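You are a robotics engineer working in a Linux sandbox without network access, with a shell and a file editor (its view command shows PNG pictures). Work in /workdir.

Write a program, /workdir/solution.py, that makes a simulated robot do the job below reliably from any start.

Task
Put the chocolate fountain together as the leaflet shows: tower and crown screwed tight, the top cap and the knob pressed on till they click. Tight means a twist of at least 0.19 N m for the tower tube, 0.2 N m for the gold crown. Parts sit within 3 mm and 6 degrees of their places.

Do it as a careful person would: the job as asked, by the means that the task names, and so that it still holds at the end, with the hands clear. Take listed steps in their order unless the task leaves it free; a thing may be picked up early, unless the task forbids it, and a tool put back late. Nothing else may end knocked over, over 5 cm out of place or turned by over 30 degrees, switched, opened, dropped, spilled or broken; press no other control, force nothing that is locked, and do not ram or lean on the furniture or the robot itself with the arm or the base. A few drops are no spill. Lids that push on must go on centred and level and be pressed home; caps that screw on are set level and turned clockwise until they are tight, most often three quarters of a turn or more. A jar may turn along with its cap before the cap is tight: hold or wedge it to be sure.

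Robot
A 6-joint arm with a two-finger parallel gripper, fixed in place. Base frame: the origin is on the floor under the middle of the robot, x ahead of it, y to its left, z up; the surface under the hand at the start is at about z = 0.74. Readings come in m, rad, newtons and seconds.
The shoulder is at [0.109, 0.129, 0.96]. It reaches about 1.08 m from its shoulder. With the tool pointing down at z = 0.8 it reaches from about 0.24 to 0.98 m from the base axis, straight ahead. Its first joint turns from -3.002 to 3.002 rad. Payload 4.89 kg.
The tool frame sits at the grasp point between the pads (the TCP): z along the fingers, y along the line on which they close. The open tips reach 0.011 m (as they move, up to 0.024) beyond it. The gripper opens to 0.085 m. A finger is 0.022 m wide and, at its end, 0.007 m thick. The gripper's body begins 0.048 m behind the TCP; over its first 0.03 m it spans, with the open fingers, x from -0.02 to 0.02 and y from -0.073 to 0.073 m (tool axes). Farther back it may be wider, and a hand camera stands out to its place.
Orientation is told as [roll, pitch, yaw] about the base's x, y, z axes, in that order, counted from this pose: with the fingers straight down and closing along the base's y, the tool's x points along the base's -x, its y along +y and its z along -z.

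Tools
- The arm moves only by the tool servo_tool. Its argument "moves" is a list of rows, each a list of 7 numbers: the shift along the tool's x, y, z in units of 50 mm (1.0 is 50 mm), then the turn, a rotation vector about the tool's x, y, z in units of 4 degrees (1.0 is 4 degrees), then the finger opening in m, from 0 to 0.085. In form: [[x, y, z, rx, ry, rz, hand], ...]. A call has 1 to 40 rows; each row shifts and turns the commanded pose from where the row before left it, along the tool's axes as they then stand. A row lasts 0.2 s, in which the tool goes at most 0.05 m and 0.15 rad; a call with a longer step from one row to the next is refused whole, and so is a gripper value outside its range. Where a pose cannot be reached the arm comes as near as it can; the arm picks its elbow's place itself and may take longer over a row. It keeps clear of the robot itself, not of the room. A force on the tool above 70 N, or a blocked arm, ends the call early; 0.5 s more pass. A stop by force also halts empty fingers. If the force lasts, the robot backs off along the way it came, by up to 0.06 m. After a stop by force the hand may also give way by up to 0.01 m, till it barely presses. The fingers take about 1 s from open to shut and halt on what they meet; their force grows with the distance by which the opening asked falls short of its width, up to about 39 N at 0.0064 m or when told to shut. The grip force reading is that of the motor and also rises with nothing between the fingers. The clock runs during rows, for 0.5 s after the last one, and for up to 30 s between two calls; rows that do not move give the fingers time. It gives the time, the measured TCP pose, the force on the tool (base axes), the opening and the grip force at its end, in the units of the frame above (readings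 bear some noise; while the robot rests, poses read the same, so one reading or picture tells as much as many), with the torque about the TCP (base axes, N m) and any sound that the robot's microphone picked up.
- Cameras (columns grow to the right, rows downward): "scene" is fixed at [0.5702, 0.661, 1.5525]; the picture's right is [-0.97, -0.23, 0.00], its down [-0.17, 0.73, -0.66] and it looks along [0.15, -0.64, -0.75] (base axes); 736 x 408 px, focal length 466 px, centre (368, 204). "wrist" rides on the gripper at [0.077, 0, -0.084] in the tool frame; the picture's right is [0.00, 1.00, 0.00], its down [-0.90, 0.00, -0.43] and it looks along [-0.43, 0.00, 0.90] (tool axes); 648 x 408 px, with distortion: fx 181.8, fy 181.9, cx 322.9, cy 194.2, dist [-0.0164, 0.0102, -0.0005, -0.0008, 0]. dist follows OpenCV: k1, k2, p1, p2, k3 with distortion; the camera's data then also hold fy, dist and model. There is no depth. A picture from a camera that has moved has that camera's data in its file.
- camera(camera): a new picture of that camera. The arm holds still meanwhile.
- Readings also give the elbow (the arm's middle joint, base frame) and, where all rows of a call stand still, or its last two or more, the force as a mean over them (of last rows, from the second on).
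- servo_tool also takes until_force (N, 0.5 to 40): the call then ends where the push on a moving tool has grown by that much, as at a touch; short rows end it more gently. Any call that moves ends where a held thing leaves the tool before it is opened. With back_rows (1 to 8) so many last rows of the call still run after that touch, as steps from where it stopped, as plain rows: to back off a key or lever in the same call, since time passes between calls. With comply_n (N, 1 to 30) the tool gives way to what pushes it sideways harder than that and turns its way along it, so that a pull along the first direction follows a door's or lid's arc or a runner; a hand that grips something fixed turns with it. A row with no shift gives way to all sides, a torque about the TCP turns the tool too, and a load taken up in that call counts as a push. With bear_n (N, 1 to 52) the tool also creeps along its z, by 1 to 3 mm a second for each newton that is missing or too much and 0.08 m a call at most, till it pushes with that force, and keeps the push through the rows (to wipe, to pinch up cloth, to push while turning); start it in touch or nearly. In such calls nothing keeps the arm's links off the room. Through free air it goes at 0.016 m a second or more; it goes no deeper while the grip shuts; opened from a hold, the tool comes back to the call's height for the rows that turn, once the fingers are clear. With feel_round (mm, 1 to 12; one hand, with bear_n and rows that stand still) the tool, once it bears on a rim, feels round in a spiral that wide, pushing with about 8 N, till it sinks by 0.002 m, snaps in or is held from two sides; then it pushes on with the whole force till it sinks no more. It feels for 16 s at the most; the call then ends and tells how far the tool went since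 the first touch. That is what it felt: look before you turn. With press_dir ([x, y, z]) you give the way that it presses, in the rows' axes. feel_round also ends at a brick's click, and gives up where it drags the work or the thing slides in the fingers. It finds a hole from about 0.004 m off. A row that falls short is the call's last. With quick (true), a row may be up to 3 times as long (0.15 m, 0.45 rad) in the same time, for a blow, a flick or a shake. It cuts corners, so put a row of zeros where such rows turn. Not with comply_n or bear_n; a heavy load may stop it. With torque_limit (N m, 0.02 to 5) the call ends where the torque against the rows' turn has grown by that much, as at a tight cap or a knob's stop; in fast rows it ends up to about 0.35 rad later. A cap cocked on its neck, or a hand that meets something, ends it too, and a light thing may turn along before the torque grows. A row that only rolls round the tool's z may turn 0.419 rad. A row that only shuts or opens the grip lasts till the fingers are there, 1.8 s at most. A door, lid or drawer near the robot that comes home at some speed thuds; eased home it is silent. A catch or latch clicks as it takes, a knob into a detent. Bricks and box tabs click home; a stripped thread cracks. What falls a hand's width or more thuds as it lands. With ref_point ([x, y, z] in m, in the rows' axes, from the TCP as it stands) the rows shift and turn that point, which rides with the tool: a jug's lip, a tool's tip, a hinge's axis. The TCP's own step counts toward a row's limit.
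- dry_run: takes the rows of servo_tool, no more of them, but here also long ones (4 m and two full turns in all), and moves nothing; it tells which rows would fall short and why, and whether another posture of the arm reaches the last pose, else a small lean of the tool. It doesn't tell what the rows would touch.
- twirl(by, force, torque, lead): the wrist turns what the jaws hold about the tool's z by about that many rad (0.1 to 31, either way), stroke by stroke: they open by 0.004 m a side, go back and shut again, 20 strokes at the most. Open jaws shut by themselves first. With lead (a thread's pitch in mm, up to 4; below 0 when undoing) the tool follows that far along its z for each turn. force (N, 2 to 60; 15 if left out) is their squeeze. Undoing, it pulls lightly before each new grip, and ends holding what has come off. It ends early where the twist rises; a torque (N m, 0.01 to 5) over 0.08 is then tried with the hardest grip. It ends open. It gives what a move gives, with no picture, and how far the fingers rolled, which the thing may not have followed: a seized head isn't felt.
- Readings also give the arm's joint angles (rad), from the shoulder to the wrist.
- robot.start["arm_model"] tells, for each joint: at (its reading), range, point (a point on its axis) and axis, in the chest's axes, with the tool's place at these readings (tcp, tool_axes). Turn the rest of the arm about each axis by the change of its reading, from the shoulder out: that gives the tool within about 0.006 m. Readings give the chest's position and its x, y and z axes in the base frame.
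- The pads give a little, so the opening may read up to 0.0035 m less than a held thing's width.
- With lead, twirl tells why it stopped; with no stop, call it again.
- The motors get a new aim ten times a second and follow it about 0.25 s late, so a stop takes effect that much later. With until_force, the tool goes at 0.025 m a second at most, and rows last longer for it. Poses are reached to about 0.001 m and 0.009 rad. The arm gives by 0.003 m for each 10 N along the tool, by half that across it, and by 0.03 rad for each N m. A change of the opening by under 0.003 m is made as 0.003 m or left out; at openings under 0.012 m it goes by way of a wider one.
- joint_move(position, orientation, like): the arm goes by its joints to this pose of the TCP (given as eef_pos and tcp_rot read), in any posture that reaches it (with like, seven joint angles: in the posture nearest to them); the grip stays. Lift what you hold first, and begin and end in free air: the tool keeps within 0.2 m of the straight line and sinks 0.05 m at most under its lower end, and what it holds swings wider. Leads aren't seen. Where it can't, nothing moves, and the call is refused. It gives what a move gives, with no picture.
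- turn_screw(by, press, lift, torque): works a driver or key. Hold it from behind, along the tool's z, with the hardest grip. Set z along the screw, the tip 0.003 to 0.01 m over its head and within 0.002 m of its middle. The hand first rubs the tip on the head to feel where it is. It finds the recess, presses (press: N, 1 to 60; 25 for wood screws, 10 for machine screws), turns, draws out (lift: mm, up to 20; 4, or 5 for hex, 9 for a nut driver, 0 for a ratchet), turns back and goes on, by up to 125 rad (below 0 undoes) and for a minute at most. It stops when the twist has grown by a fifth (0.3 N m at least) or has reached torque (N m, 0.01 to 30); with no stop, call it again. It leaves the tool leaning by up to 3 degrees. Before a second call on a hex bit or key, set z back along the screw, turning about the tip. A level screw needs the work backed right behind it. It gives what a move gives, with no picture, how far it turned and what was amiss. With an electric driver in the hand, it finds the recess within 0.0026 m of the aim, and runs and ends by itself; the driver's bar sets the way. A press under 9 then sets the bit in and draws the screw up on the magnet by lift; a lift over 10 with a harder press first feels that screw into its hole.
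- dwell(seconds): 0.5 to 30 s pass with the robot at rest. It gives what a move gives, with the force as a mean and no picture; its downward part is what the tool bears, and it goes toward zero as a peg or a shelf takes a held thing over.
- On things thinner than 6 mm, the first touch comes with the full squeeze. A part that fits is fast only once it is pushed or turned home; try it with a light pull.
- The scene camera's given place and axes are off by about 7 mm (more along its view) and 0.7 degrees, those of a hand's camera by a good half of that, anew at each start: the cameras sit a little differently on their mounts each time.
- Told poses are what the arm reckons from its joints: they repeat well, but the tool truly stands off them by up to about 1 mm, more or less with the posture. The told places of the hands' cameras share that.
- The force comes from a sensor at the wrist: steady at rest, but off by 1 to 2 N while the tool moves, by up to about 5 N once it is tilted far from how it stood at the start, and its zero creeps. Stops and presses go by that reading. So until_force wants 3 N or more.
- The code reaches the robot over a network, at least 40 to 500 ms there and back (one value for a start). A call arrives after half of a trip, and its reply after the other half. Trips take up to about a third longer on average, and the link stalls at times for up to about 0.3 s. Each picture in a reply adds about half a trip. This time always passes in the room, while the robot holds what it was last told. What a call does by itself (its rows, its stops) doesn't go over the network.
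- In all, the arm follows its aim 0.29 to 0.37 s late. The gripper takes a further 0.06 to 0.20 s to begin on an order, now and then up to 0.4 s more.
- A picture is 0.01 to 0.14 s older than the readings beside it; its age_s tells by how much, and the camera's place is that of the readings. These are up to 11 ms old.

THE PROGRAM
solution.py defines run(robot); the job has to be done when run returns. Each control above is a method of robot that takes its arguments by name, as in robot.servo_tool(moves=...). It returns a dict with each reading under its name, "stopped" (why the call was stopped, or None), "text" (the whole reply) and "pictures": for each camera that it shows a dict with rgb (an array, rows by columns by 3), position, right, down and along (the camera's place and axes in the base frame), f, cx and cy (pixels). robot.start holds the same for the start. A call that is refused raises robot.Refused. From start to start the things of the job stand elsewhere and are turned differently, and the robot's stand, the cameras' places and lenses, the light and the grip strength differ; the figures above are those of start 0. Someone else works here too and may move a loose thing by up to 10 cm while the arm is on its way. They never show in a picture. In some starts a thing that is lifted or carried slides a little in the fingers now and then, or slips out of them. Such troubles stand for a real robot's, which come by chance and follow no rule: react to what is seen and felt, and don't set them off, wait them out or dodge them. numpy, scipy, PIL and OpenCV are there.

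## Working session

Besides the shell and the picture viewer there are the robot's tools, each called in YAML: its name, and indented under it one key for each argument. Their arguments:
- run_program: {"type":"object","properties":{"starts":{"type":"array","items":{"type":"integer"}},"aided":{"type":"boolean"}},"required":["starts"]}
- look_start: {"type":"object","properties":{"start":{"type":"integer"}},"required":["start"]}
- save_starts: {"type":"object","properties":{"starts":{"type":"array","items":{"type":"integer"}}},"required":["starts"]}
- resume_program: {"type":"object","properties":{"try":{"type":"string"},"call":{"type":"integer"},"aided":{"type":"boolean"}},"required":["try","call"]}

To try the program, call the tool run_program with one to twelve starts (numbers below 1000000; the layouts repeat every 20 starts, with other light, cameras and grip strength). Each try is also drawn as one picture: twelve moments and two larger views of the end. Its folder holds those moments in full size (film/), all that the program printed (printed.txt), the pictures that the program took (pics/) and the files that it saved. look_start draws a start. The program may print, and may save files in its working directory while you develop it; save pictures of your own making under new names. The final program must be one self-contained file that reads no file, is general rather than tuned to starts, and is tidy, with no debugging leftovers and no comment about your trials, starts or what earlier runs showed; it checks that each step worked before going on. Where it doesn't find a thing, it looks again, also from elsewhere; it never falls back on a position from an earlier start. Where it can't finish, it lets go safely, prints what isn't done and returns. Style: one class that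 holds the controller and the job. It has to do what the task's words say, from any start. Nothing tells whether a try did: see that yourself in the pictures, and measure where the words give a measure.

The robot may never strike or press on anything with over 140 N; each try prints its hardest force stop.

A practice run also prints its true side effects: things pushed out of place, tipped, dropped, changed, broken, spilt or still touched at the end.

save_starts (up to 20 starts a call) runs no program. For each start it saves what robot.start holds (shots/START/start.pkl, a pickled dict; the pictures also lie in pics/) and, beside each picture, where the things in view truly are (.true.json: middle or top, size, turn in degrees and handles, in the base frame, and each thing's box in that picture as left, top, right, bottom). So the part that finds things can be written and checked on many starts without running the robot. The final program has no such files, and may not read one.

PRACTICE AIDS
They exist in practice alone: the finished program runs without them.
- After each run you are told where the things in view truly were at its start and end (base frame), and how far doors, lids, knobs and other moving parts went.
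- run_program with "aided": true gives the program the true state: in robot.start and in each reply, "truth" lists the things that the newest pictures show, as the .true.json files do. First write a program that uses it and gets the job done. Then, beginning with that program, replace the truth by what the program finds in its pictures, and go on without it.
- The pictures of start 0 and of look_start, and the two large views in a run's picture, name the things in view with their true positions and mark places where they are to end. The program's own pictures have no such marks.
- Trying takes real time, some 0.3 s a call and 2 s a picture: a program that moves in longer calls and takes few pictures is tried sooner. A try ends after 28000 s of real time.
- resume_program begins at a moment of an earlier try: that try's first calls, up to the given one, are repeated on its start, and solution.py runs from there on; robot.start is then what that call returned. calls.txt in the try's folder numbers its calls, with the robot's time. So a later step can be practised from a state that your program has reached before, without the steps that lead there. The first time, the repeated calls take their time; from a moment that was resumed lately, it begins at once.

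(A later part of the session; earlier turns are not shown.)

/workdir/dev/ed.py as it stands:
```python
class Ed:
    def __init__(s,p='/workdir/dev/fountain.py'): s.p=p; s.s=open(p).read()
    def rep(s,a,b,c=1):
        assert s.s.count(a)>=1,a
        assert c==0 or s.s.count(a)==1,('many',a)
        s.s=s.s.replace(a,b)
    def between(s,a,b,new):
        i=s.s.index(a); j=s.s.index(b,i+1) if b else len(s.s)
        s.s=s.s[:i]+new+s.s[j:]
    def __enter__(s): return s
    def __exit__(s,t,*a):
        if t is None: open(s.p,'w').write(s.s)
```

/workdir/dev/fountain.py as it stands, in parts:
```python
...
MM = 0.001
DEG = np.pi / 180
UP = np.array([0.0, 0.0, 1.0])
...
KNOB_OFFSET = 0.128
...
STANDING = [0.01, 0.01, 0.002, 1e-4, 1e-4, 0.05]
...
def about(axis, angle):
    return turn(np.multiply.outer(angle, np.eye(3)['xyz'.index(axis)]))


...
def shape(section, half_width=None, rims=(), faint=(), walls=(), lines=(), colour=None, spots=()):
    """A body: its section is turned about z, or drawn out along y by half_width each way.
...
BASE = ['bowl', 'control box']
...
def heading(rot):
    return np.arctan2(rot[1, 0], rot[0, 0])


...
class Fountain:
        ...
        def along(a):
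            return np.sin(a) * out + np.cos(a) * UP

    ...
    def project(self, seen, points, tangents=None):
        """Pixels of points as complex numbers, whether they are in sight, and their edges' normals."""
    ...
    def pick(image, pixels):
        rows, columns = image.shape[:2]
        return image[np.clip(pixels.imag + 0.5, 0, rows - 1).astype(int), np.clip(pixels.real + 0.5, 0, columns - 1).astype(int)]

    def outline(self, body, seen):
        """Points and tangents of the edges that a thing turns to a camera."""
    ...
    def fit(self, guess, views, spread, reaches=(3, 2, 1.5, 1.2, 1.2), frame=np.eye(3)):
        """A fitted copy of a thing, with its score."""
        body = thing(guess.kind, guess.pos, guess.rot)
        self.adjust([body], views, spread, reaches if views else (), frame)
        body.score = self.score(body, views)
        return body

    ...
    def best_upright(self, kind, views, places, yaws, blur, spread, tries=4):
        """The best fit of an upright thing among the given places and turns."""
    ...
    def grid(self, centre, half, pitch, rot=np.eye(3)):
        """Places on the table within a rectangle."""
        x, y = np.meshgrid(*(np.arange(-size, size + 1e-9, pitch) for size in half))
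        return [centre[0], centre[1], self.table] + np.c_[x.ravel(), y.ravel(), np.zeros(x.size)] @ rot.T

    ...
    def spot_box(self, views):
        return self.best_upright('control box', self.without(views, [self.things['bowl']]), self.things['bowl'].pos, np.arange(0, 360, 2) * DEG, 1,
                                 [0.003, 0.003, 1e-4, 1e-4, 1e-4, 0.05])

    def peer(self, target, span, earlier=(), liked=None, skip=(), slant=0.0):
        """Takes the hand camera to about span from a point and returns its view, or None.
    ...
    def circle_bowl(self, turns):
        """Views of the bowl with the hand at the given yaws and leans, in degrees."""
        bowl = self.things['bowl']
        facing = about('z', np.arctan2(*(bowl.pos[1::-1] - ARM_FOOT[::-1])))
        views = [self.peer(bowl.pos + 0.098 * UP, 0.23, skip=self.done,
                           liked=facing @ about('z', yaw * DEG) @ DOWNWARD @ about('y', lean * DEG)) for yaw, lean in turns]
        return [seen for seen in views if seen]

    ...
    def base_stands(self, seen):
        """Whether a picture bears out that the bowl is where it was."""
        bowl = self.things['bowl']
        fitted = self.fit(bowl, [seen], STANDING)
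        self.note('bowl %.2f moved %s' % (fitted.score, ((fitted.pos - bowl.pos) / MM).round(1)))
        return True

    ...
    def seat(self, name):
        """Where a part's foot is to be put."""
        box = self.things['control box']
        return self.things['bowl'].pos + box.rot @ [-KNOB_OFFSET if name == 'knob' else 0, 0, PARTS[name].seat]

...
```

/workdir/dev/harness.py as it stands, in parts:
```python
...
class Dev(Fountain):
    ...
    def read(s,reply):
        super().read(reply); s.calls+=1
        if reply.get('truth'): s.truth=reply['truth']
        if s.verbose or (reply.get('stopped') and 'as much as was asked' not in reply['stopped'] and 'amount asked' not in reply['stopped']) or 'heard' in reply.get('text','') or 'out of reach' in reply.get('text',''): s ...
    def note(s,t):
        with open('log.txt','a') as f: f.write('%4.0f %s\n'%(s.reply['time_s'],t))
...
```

View /tmp/v/a.png

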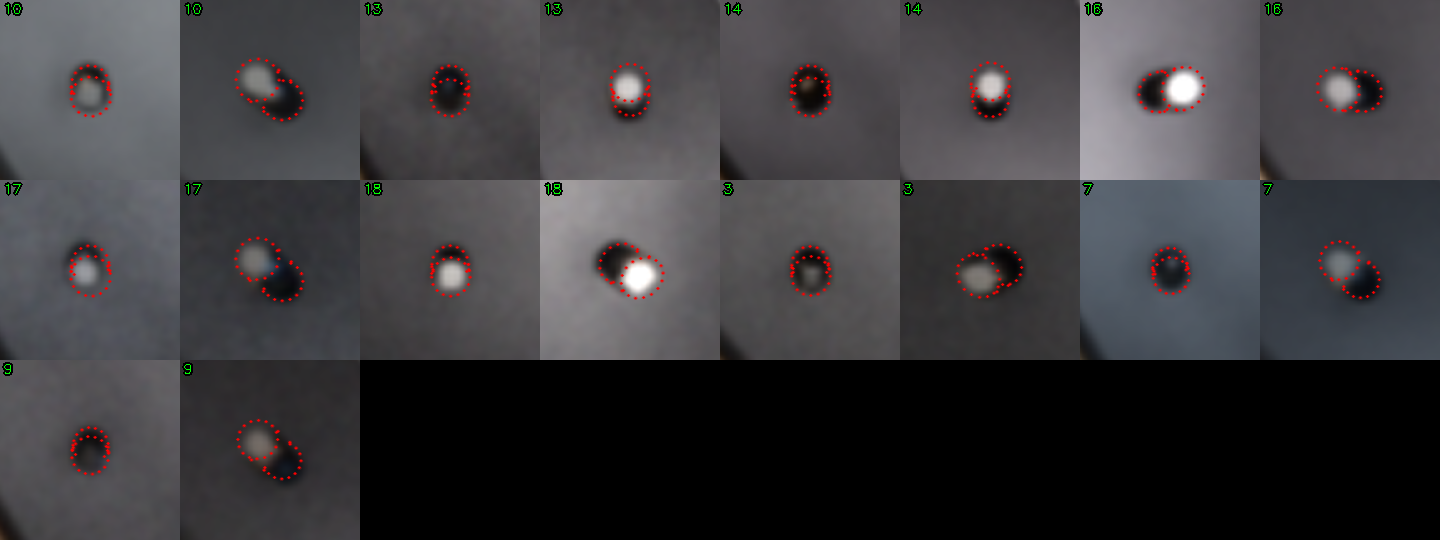

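```bash
cd /workdir && PYTHONPATH=dev python3 - <<'EOF'
from ed import Ed
with Ed() as e:
    e.rep("    'auger': shape(","    'pin': shape([(0, 0), (3, 0), (3, 9), (0, 9)], rims=[(3, 9)], faint=[(3, 0)], walls=[[(3, 0), (3, 9)]]),\n    'auger': shape(")
    e.rep("""        return Record(**{**vars(pick), 'cost': pick.cost + costs[best]}, above=postures[best], fall=falls[best], parks=bool(rests))""",
          """        return Record(**dict(vars(pick), cost=pick.cost + costs[best], above=postures[best], fall=falls[best], parks=bool(rests)))""")
    e.rep("""        self.torque = np.array(reply['torque'], float)
""","""        self.torque = np.array(reply['torque'], float)
        for line in reply.get('text', '').splitlines():
            if line.startswith('heard:'):
                self.clicked = ('snap' in line or 'click' in line or self.clicked) and 'pop' not in line
""")
    e.rep("        self.held = None\n        self.read(robot.start)","        self.held = None\n        self.clicked = False\n        self.read(robot.start)")
    e.rep("            if 'heard:' in self.reply['text']:\n","            if self.clicked:\n")
    e.rep("            hover = self.pos[2]\n","            hover, self.clicked = self.pos[2], False\n")
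    e.between("    def base_stands(self","    def solve_mount",'''    def base_stands(self, seen):
        """Whether a picture leaves no doubt that the bowl is still where it was."""
        bowl = self.things['bowl']
        fitted = self.fit(bowl, [seen], STANDING)
        shown = self.project(seen, self.outline(bowl, seen)[0])[1].sum()
        self.note('bowl %.2f n %d moved %s' % (fitted.score, shown, ((fitted.pos - bowl.pos) / MM).round(1)))
        return shown < 60 or fitted.score > 0.2 and np.linalg.norm((fitted.pos - bowl.pos)[:2]) < 0.003

    def follow_base(self):
        """Measures the base again; what is on it goes along."""
        old, views = self.things['bowl'].pos.copy(), self.circle_bowl(((0, 0), (-70, 0), (70, 0)))
        spread = [0.02, 0.02, 1e-4, 1e-4, 1e-4, 1e-4]
        bowl = self.best_upright('bowl', views, self.grid(old, (0.13, 0.13), 0.003), 0.0, 1, spread)
        self.note('FOLLOW BASE %.2f %s' % (bowl.score, ((bowl.pos - old) / MM).round(1)))
        if bowl.score > 0.35:
            for name in BASE + self.done:
                self.things[name].pos = self.things[name].pos + (bowl.pos - old) * [1, 1, 0]
            if np.linalg.norm(bowl.pos - old) > 0.005:
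                self.things['control box'] = self.spot_box(views)

    def find_pin(self):
        """Measures how the base is turned by the pin that takes the knob."""
        box, views = self.things['control box'], []
        self.tag = 'box'
        for _ in range(2):
            views += filter(None, [self.peer(self.seat('knob'), 0.16, views, skip=['control box'])])
        yaws = heading(box.rot) + np.arange(-10, 10, 0.25) * DEG
        places = box.pos + np.vstack([about('z', yaws) @ [radius - KNOB_OFFSET, 0, 0.032] for radius in (-0.001, 0, 0.001)])
        pin = self.best_upright('pin', views, places, 0.0, 0, [0.002, 0.002, 0.001, 1e-4, 1e-4, 1e-4], 1)
        self.note('pin %.2f %s' % (pin.score, ((pin.pos - self.seat('knob')) @ box.rot / MM).round(1)))
        if pin.score > 0.35:
            box.rot = about('z', np.arctan2(*(box.pos - pin.pos)[1::-1]))

''')
    e.rep("""                if name == 'knob':
                    self.follow_base()
""","""                if name == 'knob':
                    self.find_pin()
""")
    e.between("        self.note('confirm %.2f","    def assemble",'''        self.note('confirm %.2f at %.0f, high %.2f at %.0f' % (scores[:6].max(), rises[scores[:6].argmax()] / MM, scores[6:].max(), rises[6 + scores[6:].argmax()] / MM))
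        high = scores[6:].max() > 1.3 * scores[:6].max() + 0.1
        self.things[name].pos = goal + high * rises[scores.argmax()] * UP
        return not high

''')
EOF
grep -h "bowl 0\.[0-4]\|standoff 0\.[0-3]\|short\|twists\|TRAVEL\|NOT" runs/025_start{7,9,15}/log.txt | tr -s ' ' | tr '\n' ';'
```

```text
 137 bowl 0.20 moved [ 1. -0.8 0. ]; 148 tube short 5.5 poke [0. 0.]; 222 twists [0.31]; 291 bowl 0.24 moved [-0.6 0.7 -0. ]; 545 twists [0.19 0.24 0.27 0.3 ]; 212 twists [0.25 0.28]; 286 bowl 0.33 moved [ 1.3 1.3 -0.1]; 560 twists [0.29]; 630 bowl 0.46 moved [ 0.8 0.3 -0.2]; 636 knob short 5.5 poke [0. 0.]; 639 knob short 0.0 poke [1.6 0. ]; 114 NOT PICKED lean -82 w 0.0603 fall 0 c3.2 slack 0; 128 NOT PICKED lean -82 w 0.0603 fall 0 c6.2 slack 0; 150 bowl 0.00 moved [0. 0. 0.]; 223 twists [0.24 0.27 0.28]; 528 twists [0.17 0.19 0.24 0.27 0.33];
```

run_program:
  starts: [15,0,2,4,6,8,19,11]
  aided: true

```text
start 15: the program did not end by itself; ended at 32 s after 26 calls; force stops 0; side effects: none; picture: runs/026_start15/film.png
truly, at the start (base frame, m): fountain base middle [0.46, -0.656, 0.789], turned -134.0 degrees; auger middle [0.631, -0.592, 0.837], turned -130.0 degrees; pierced guard ring middle [0.576, -0.545, 0.761], turned -130.0 degrees; large fountain tier middle [0.696, -0.496, 0.765], turned -130.0 degrees; black spacer middle [0.51, -0.447, 0.758], turned 58.0 degrees; middle fountain tier middle [0.256, -0.955, 0.763], turned 118.0 degrees; black spacer middle [0.302, -0.702, 0.759], turned 7.0 degrees; small fountain tier middle [0.58, -0.359, 0.764], turned 100.0 degrees; tower tube middle [0.421, -0.857, 0.765], turned -116.0 degrees; gold crown middle [0.328, -0.772, 0.761], turned -135.0 degrees; white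 top cap middle [0.144, -0.837, 0.754], turned -123.0 degrees; red knob middle [0.342, -0.872, 0.757], turned -81.0 degrees
truly, at the end (base frame, m): fountain base middle [0.46, -0.656, 0.789], turned -134.0 degrees; auger middle [0.631, -0.592, 0.837], turned -130.0 degrees; pierced guard ring middle [0.576, -0.545, 0.761], turned -130.0 degrees; large fountain tier middle [0.696, -0.496, 0.765], turned -130.0 degrees; black spacer middle [0.51, -0.447, 0.758], turned 58.0 degrees; middle fountain tier middle [0.256, -0.955, 0.763], turned 118.0 degrees; black spacer middle [0.302, -0.702, 0.759], turned 7.0 degrees; small fountain tier middle [0.58, -0.359, 0.764], turned 100.0 degrees; tower tube middle [0.421, -0.857, 0.765], turned -116.0 degrees; gold crown middle [0.328, -0.772, 0.761], turned -135.0 degrees; white top cap middle [0.144, -0.837, 0.754], turned -123.0 degrees; red knob middle [0.342, -0.872, 0.757], turned -81.0 degrees; blue peg board middle [0.293, -0.824, 0.752], turned -135.0 degrees; fountain leaflet middle [0.564, -0.941, 0.873], turned -132.0 degrees; blue tier board middle [0.634, -0.496, 0.751], turned -130.0 degrees

start 0: the program ran to its end; ended at 473 s after 270 calls; force stops 0; side effects: none; picture: runs/026_start0/film.png
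truly, at the start (base frame, m): fountain base middle [0.774, -0.048, 0.789], turned -90.0 degrees; auger middle [0.85, 0.145, 0.837], turned -86.0 degrees; pierced guard ring middle [0.778, 0.14, 0.761], turned -86.0 degrees; large fountain tier middle [0.851, 0.307, 0.764], turned -27.0 degrees; black spacer middle [0.704, 0.126, 0.759], turned -111.0 degrees; middle fountain tier middle [0.853, -0.378, 0.764], turned 61.0 degrees; black spacer middle [0.689, -0.178, 0.757], turned 92.0 degrees; small fountain tier middle [0.711, 0.251, 0.765], turned -86.0 degrees; tower tube middle [0.902, -0.195, 0.765], turned 56.0 degrees; gold crown middle [0.778, -0.214, 0.761], turned -90.0 degrees; white top cap middle [0.743, -0.334, 0.761], turned -4.0 degrees; red knob middle [0.716, -0.403, 0.749], turned -166.0 degrees; blue peg board middle [0.79, -0.276, 0.752], turned -90.0 degrees; blue tier board middle [0.785, 0.216, 0.751], turned -86.0 degrees
truly, at the end (base frame, m): fountain base middle [0.773, -0.048, 0.789], turned -90.0 degrees; auger middle [0.803, -0.048, 0.891], turned -90.0 degrees; large fountain tier middle [0.803, -0.048, 0.863], turned -53.0 degrees; middle fountain tier middle [0.804, -0.048, 0.905], turned 83.0 degrees; small fountain tier middle [0.803, -0.048, 0.947], turned -109.0 degrees; tower tube middle [0.803, -0.048, 0.888], turned 167.0 degrees; gold crown middle [0.819, -0.228, 0.769], turned -108.0 degrees; white top cap middle [0.743, -0.334, 0.761], turned -4.0 degrees; red knob middle [0.716, -0.403, 0.749], turned -166.0 degrees; blue peg board middle [0.79, -0.276, 0.752], turned -90.0 degrees; fountain leaflet middle [1.086, -0.033, 0.873], turned -92.0 degrees
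slipped crown
Stopped: the crown is out of reach. Not done: crown, cap, knob.
done 8 t 473.0

start 2: the program ran to its end; ended at 739 s after 337 calls; force stops 0; side effects: none; picture: runs/026_start2/film.png
truly, at the start (base frame, m): fountain base middle [0.75, -0.256, 0.789], turned -87.0 degrees; auger middle [0.86, -0.055, 0.837], turned -77.0 degrees; pierced guard ring middle [0.79, -0.072, 0.761], turned -77.0 degrees; large fountain tier middle [0.839, 0.102, 0.764], turned 29.0 degrees; black spacer middle [0.686, -0.063, 0.759], turned -160.0 degrees; middle fountain tier middle [0.843, -0.507, 0.765], turned -91.0 degrees; black spacer middle [0.682, -0.406, 0.758], turned 177.0 degrees; small fountain tier middle [0.685, 0.064, 0.765], turned 151.0 degrees; tower tube middle [0.899, -0.378, 0.765], turned 89.0 degrees; gold crown middle [0.785, -0.404, 0.761], turned -91.0 degrees; white top cap middle [0.736, -0.47, 0.761], turned -91.0 degrees; red knob middle [0.744, -0.598, 0.749], turned -179.0 degrees; blue tier board middle [0.785, 0.004, 0.751], turned -77.0 degrees
truly, at the end (base frame, m): fountain base middle [0.75, -0.256, 0.789], turned -87.0 degrees; large fountain tier middle [0.78, -0.255, 0.863], turned 2.0 degrees; middle fountain tier middle [0.779, -0.254, 0.905], turned -81.0 degrees; small fountain tier middle [0.78, -0.255, 0.947], turned 124.0 degrees; gold crown middle [0.78, -0.254, 0.977], turned 92.0 degrees; white top cap middle [0.78, -0.254, 0.997], turned -79.0 degrees; red knob middle [0.652, -0.262, 0.78], turned -146.0 degrees; blue peg board middle [0.796, -0.466, 0.752], turned -91.0 degrees; blue tier board middle [0.785, 0.004, 0.751], turned -77.0 degrees
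done 11 t 737.7

start 4: the program ran to its end; ended at 708 s after 335 calls; force stops 0; side effects: none; picture: runs/026_start4/film.png
truly, at the start (base frame, m): fountain base middle [0.331, -0.678, 0.789], turned -133.0 degrees; auger middle [0.529, -0.614, 0.837], turned -132.0 degrees; pierced guard ring middle [0.452, -0.562, 0.761], turned -48.0 degrees; large fountain tier middle [0.653, -0.501, 0.763], turned -104.0 degrees; black spacer middle [0.409, -0.497, 0.759], turned -13.0 degrees; middle fountain tier middle [0.146, -0.983, 0.763], turned -77.0 degrees; black spacer middle [0.154, -0.731, 0.758], turned -109.0 degrees; small fountain tier middle [0.49, -0.393, 0.765], turned 164.0 degrees; tower tube middle [0.318, -0.911, 0.763], turned -69.0 degrees; gold crown middle [0.042, -0.832, 0.758], turned -136.0 degrees; white top cap middle [0.197, -0.869, 0.761], turned 123.0 degrees; red knob middle [0.108, -0.808, 0.757], turned -124.0 degrees
truly, at the end (base frame, m): fountain base middle [0.331, -0.678, 0.789], turned -133.0 degrees; pierced guard ring middle [0.352, -0.698, 0.815], turned -53.0 degrees; large fountain tier middle [0.352, -0.699, 0.863], turned -150.0 degrees; middle fountain tier middle [0.354, -0.698, 0.905], turned -55.0 degrees; small fountain tier middle [0.353, -0.698, 0.947], turned 140.0 degrees; gold crown middle [0.353, -0.698, 0.977], turned 58.0 degrees; white top cap middle [0.353, -0.698, 0.997], turned 132.0 degrees; red knob middle [0.26, -0.611, 0.78], turned -130.0 degrees; blue peg board middle [0.187, -0.86, 0.752], turned -135.0 degrees
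done 11 t 707.1

start 6: the program ran to its end; ended at 689 s after 351 calls; force stops 0; side effects: none; picture: runs/026_start6/film.png
truly, at the start (base frame, m): fountain base middle [0.77, -0.1, 0.789], turned -90.0 degrees; auger middle [0.85, 0.061, 0.837], turned -90.0 degrees; pierced guard ring middle [0.778, 0.061, 0.761], turned -90.0 degrees; large fountain tier middle [0.865, 0.193, 0.765], turned 45.0 degrees; black spacer middle [0.922, 0.036, 0.756], turned -95.0 degrees; middle fountain tier middle [0.807, -0.424, 0.765], turned -92.0 degrees; black spacer middle [0.9, -0.246, 0.756], turned -117.0 degrees; small fountain tier middle [0.703, 0.18, 0.765], turned 37.0 degrees; tower tube middle [0.687, -0.269, 0.767], turned -113.0 degrees; gold crown middle [0.785, -0.248, 0.761], turned 86.0 degrees; white top cap middle [0.718, -0.338, 0.761], turned -91.0 degrees; red knob middle [0.687, -0.412, 0.757], turned -64.0 degrees
truly, at the end (base frame, m): fountain base middle [0.77, -0.1, 0.789], turned -90.0 degrees; large fountain tier middle [0.8, -0.101, 0.863], turned 20.0 degrees; middle fountain tier middle [0.8, -0.1, 0.905], turned -72.0 degrees; small fountain tier middle [0.8, -0.101, 0.947], turned 13.0 degrees; gold crown middle [0.8, -0.1, 0.977], turned -95.0 degrees; white top cap middle [0.8, -0.1, 0.997], turned -69.0 degrees; red knob middle [0.672, -0.1, 0.78], turned -59.0 degrees; blue peg board middle [0.778, -0.334, 0.752], turned -91.0 degrees
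done 11 t 688.8

start 8: the program ran to its end; ended at 713 s after 405 calls; force stops 0; side effects: none; picture: runs/026_start8/film.png
truly, at the start (base frame, m): fountain base middle [0.489, -0.509, 0.789], turned -135.0 degrees; auger middle [0.691, -0.439, 0.837], turned -140.0 degrees; pierced guard ring middle [0.645, -0.384, 0.761], turned -140.0 degrees; large fountain tier middle [0.797, -0.342, 0.765], turned 43.0 degrees; black spacer middle [0.595, -0.333, 0.759], turned 89.0 degrees; middle fountain tier middle [0.301, -0.803, 0.762], turned -46.0 degrees; black spacer middle [0.353, -0.587, 0.759], turned -135.0 degrees; small fountain tier middle [0.681, -0.217, 0.765], turned -22.0 degrees; tower tube middle [0.528, -0.739, 0.759], turned -53.0 degrees; gold crown middle [0.401, -0.635, 0.761], turned -135.0 degrees; white top cap middle [0.298, -0.652, 0.761], turned 176.0 degrees; red knob middle [0.374, -0.73, 0.757], turned -54.0 degrees; blue tier board middle [0.711, -0.345, 0.751], turned -140.0 degrees
truly, at the end (base frame, m): fountain base middle [0.489, -0.508, 0.789], turned -135.0 degrees; auger middle [0.51, -0.529, 0.891], turned -135.0 degrees; large fountain tier middle [0.51, -0.53, 0.863], turned 13.0 degrees; middle fountain tier middle [0.511, -0.53, 0.905], turned -27.0 degrees; small fountain tier middle [0.509, -0.53, 0.947], turned -52.0 degrees; gold crown middle [0.51, -0.53, 0.977], turned 52.0 degrees; white top cap middle [0.51, -0.53, 0.997], turned -161.0 degrees; red knob middle [0.42, -0.439, 0.78], turned -54.0 degrees; blue peg board middle [0.366, -0.687, 0.752], turned -135.0 degrees; fountain leaflet middle [0.689, -0.748, 0.873], turned -135.0 degrees
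done 11 t 713.0

start 19: the program ran to its end; ended at 676 s after 369 calls; force stops 0; side effects: none; picture: runs/026_start19/film.png
truly, at the start (base frame, m): fountain base middle [0.52, -0.646, 0.789], turned -133.0 degrees; auger middle [0.692, -0.59, 0.837], turned -134.0 degrees; pierced guard ring middle [0.64, -0.54, 0.761], turned -134.0 degrees; large fountain tier middle [0.805, -0.473, 0.765], turned 122.0 degrees; black spacer middle [0.555, -0.454, 0.756], turned 154.0 degrees; middle fountain tier middle [0.354, -0.909, 0.765], turned 22.0 degrees; black spacer middle [0.36, -0.697, 0.759], turned 59.0 degrees; small fountain tier middle [0.661, -0.346, 0.763], turned 80.0 degrees; tower tube middle [0.504, -0.833, 0.764], turned -32.0 degrees; gold crown middle [0.399, -0.773, 0.761], turned -135.0 degrees; white top cap middle [0.306, -0.799, 0.761], turned -45.0 degrees; red knob middle [0.252, -0.81, 0.757], turned -48.0 degrees
truly, at the end (base frame, m): fountain base middle [0.52, -0.646, 0.789], turned -133.0 degrees; large fountain tier middle [0.543, -0.666, 0.863], turned 96.0 degrees; middle fountain tier middle [0.542, -0.666, 0.905], turned 35.0 degrees; small fountain tier middle [0.542, -0.665, 0.947], turned 56.0 degrees; gold crown middle [0.542, -0.666, 0.977], turned 29.0 degrees; white top cap middle [0.542, -0.666, 0.997], turned -76.0 degrees; red knob middle [0.449, -0.578, 0.78], turned -23.0 degrees; blue peg board middle [0.364, -0.826, 0.752], turned -135.0 degrees
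slipped cap
done 11 t 675.6

start 11: the program ran to its end; ended at 395 s after 211 calls; force stops 0; side effects: none; picture: runs/026_start11/film.png
truly, at the start (base frame, m): fountain base middle [0.876, -0.253, 0.789], turned 92.0 degrees; auger middle [0.751, -0.427, 0.837], turned 89.0 degrees; pierced guard ring middle [0.874, -0.428, 0.761], turned 71.0 degrees; large fountain tier middle [0.698, -0.605, 0.762], turned -123.0 degrees; black spacer middle [0.692, -0.399, 0.756], turned 172.0 degrees; middle fountain tier middle [0.74, 0.005, 0.765], turned 91.0 degrees; black spacer middle [0.919, 0.049, 0.759], turned 78.0 degrees; small fountain tier middle [0.938, -0.532, 0.764], turned 3.0 degrees; tower tube middle [0.639, -0.113, 0.76], turned 2.0 degrees; gold crown middle [0.806, -0.095, 0.761], turned 84.0 degrees; white top cap middle [0.831, -0.014, 0.761], turned 62.0 degrees; red knob middle [0.83, 0.103, 0.749], turned -35.0 degrees; fountain leaflet middle [0.531, -0.253, 0.873], turned 94.0 degrees
truly, at the end (base frame, m): fountain base middle [0.876, -0.253, 0.789], turned 92.0 degrees; auger middle [0.846, -0.254, 0.891], turned 92.0 degrees; large fountain tier middle [0.846, -0.253, 0.863], turned -98.0 degrees; black spacer middle [0.846, -0.254, 0.933], turned -74.0 degrees; middle fountain tier middle [0.846, -0.254, 0.905], turned 122.0 degrees; small fountain tier middle [0.938, -0.532, 0.764], turned 3.0 degrees; tower tube middle [0.846, -0.254, 0.888], turned -90.0 degrees; gold crown middle [0.806, -0.095, 0.761], turned 84.0 degrees; white top cap middle [0.831, -0.014, 0.761], turned 62.0 degrees; red knob middle [0.83, 0.103, 0.749], turned -35.0 degrees; fountain leaflet middle [0.531, -0.253,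 0.873], turned 94.0 degrees; blue peg board middle [0.81, -0.024, 0.752], turned 90.0 degrees
Stopped: the small tier is out of reach. Not done: small tier, crown, cap, knob.
done 7 t 394.6
```

```bash
cd /workdir && ls dev runs | head -80 && wc -l dev/fountain.py && cat dev/harness.py && cat runs/026_start15/printed.txt | tail -20; cat runs/026_start15/log.txt | tail -30
```

```text
dev:
__pycache__
ed.py
fountain.py
fountain_v1.py
harness.py
lib.py
mont.py
off.py
see.py
sim.py
st0.pkl
st1.pkl
st10.pkl
st11.pkl
st12.pkl
st13.pkl
st14.pkl
st15.pkl
st16.pkl
st17.pkl
st18.pkl
st19.pkl
st2.pkl
st3.pkl
st4.pkl
st5.pkl
st6.pkl
st7.pkl
st8.pkl
st9.pkl
truth.py
vis.py

runs:
002_start1
003_start0
004_start18
005_start10
006_start7
007_start12
008_start12
009_start12
010_start12
011_start12
012_start12
013_start12
014_start0
014_start13
014_start4
015_start1
015_start10
015_start11
015_start12
015_start14
015_start2
015_start3
015_start5
015_start6
015_start7
015_start8
015_start9
016_start15
016_start16
016_start17
016_start18
016_start19
017_start0
017_start12
018_start0
018_start12
019_start0
019_start1
019_start2
019_start3
019_start4
019_start5
019_start6
019_start7
019_start8
1501 dev/fountain.py
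import sys,pickle,time,traceback; sys.path.insert(0,'/workdir/dev')
from fountain import *
KIND={'auger':'auger','tower tube':'tube','pierced guard ring':'guard','large fountain tier':'large tier','middle fountain tier':'middle tier','small fountain tier':'small tier','black spacer':'spacer','gold crown':'crown','white top cap':'cap','red knob':'knob'}
SKIP=('time_s','eef_pos','tcp_rot','contact_force','torque','gripper_width','gripper_force','joint angles','elbow','chest position','chest axes',"joints allow a turn about the tool's z of")
class Dev(Fountain):
    n=0; verbose=False; truth=None; tag='survey'; calls=0
    def read(s,reply):
        super().read(reply); s.calls+=1
        if reply.get('truth'): s.truth=reply['truth']
        if s.verbose or (reply.get('stopped') and 'as much as was asked' not in reply['stopped'] and 'amount asked' not in reply['stopped']) or 'heard' in reply.get('text','') or 'out of reach' in reply.get('text',''): s.show('>')
    def note(s,t):
        with open('log.txt','a') as f: f.write('%4.0f %s\n'%(s.reply['time_s'],t))
    def show(s,tag=''):
        o=s.reply; extra=[l[:110] for l in o['text'].split('\n') if l.split(':')[0] not in SKIP]
        s.note('%s %s p%s F%s w%s %s'%(tag,s.tag,o['eef_pos'],o['contact_force'],o['gripper_width'],extra))
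    def err(s,b):
        T=[t for t in s.truth or [] if KIND.get(t['name'])==b.kind]
        if not T: return '?'
        t=min(T,key=lambda t:np.linalg.norm(middle(b)-t['centre']))
        return 'err %s tilt %.1f/%d'%(((middle(b)-t['centre'])*1e3).round(1),angle_between(b.rot[:,2],UP)/DEG,t['tilt'])
    def view(s,picture,on_hand):
        seen=super().view(picture,on_hand); seen.n=s.n
        pic=dict(picture); rgb=pic.pop('rgb')
        cv2.imwrite('v%03d.png'%s.n,rgb[:,:,::-1])
        pickle.dump(dict(pic=pic,on_hand=on_hand,pos=s.pos,rot=s.rot,width=s.width,joints=s.joints,truth=s.reply.get('truth'),tag=s.tag,mount=s.mount.copy(),balance=s.balance,time=s.reply['time_s'],done=list(s.done),table=s.table,
            things={k:(b.kind,b.pos,b.rot) for k,b in s.things.items()},held=s.held and (s.held.kind,s.held.pos,s.held.rot)),open('v%03d.pkl'%s.n,'wb'))
        s.n+=1
        return seen
    def load(s):
        import os; n=int(os.getcwd().split('start')[-1])%20
        st=pickle.load(open(f'/workdir/dev/st{n}.pkl','rb')); s.mount=st['mount']; s.balance=st['balance']
        s.things={k:thing(*b) for k,b in st['things'].items()}; s.table=s.floor=s.things['bowl'].pos[2]
    def survey(s):
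        super().survey(); s.note('SURVEY table %.4f mount %s '%(s.table,(s.mount*1e3).round(1))+'; '.join('%s %.2f %s'%(n,s.things[n].merit,s.err(s.things[n])) for n in PARTS))
    def inspect(s,name,guess):
        s.tag='locate '+name; b=super().inspect(name,guess)
        s.note('%s v%d inspect S%.2f trust %.2f %s'%(name.upper(),s.n-1,b.score,b.trust,s.err(b))); return b
    def pick_up(s,name):
        s.tag='pick '+name; s.plan=None; p=super().pick_up(name); q=s.plan
        s.note(('picked' if p else 'NOT PICKED')+(' lean %.0f w %.4f fall %.0f c%.1f%s slack %g'%(q.hold.lean/DEG,s.width,q.fall*1e3,q.cost,' PARKS'*q.parks,s.slack) if q else '')); s.tag='carry '+name; return p
    def put_on(s,name,plan):
        r=super().put_on(name,plan)
        if not r: s.note('NOT PUT ON')
        return r
    def park(s,name,plan):
        s.note('PARK '+name); super().park(name,plan)
    def lose(s,name):
        s.note('SLIPPED %s at %s'%(name,((middle(s.in_hand())-s.things['bowl'].pos)@s.things['control box'].rot*1e3).round())); print('slipped',name); super().lose(name)
    def confirm(s,name):
        s.tag='confirm '+name; r=super().confirm(name)
        if not r: s.note('NOT CONFIRMED')
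        return r
    def travel(s,goal,opening=None):
        r=super().travel(goal,opening)
        if not r: s.note('TRAVEL FAILED '+s.tag)
        return r
def run(robot):
    F=Dev(robot)
    try: F.work()
    except Exception: F.note(traceback.format_exc()); print(traceback.format_exc()[-400:])
    print('done',len(F.done),'t',F.reply['time_s'])
   0 scene bowl 0.84 leaflet 0.75
```

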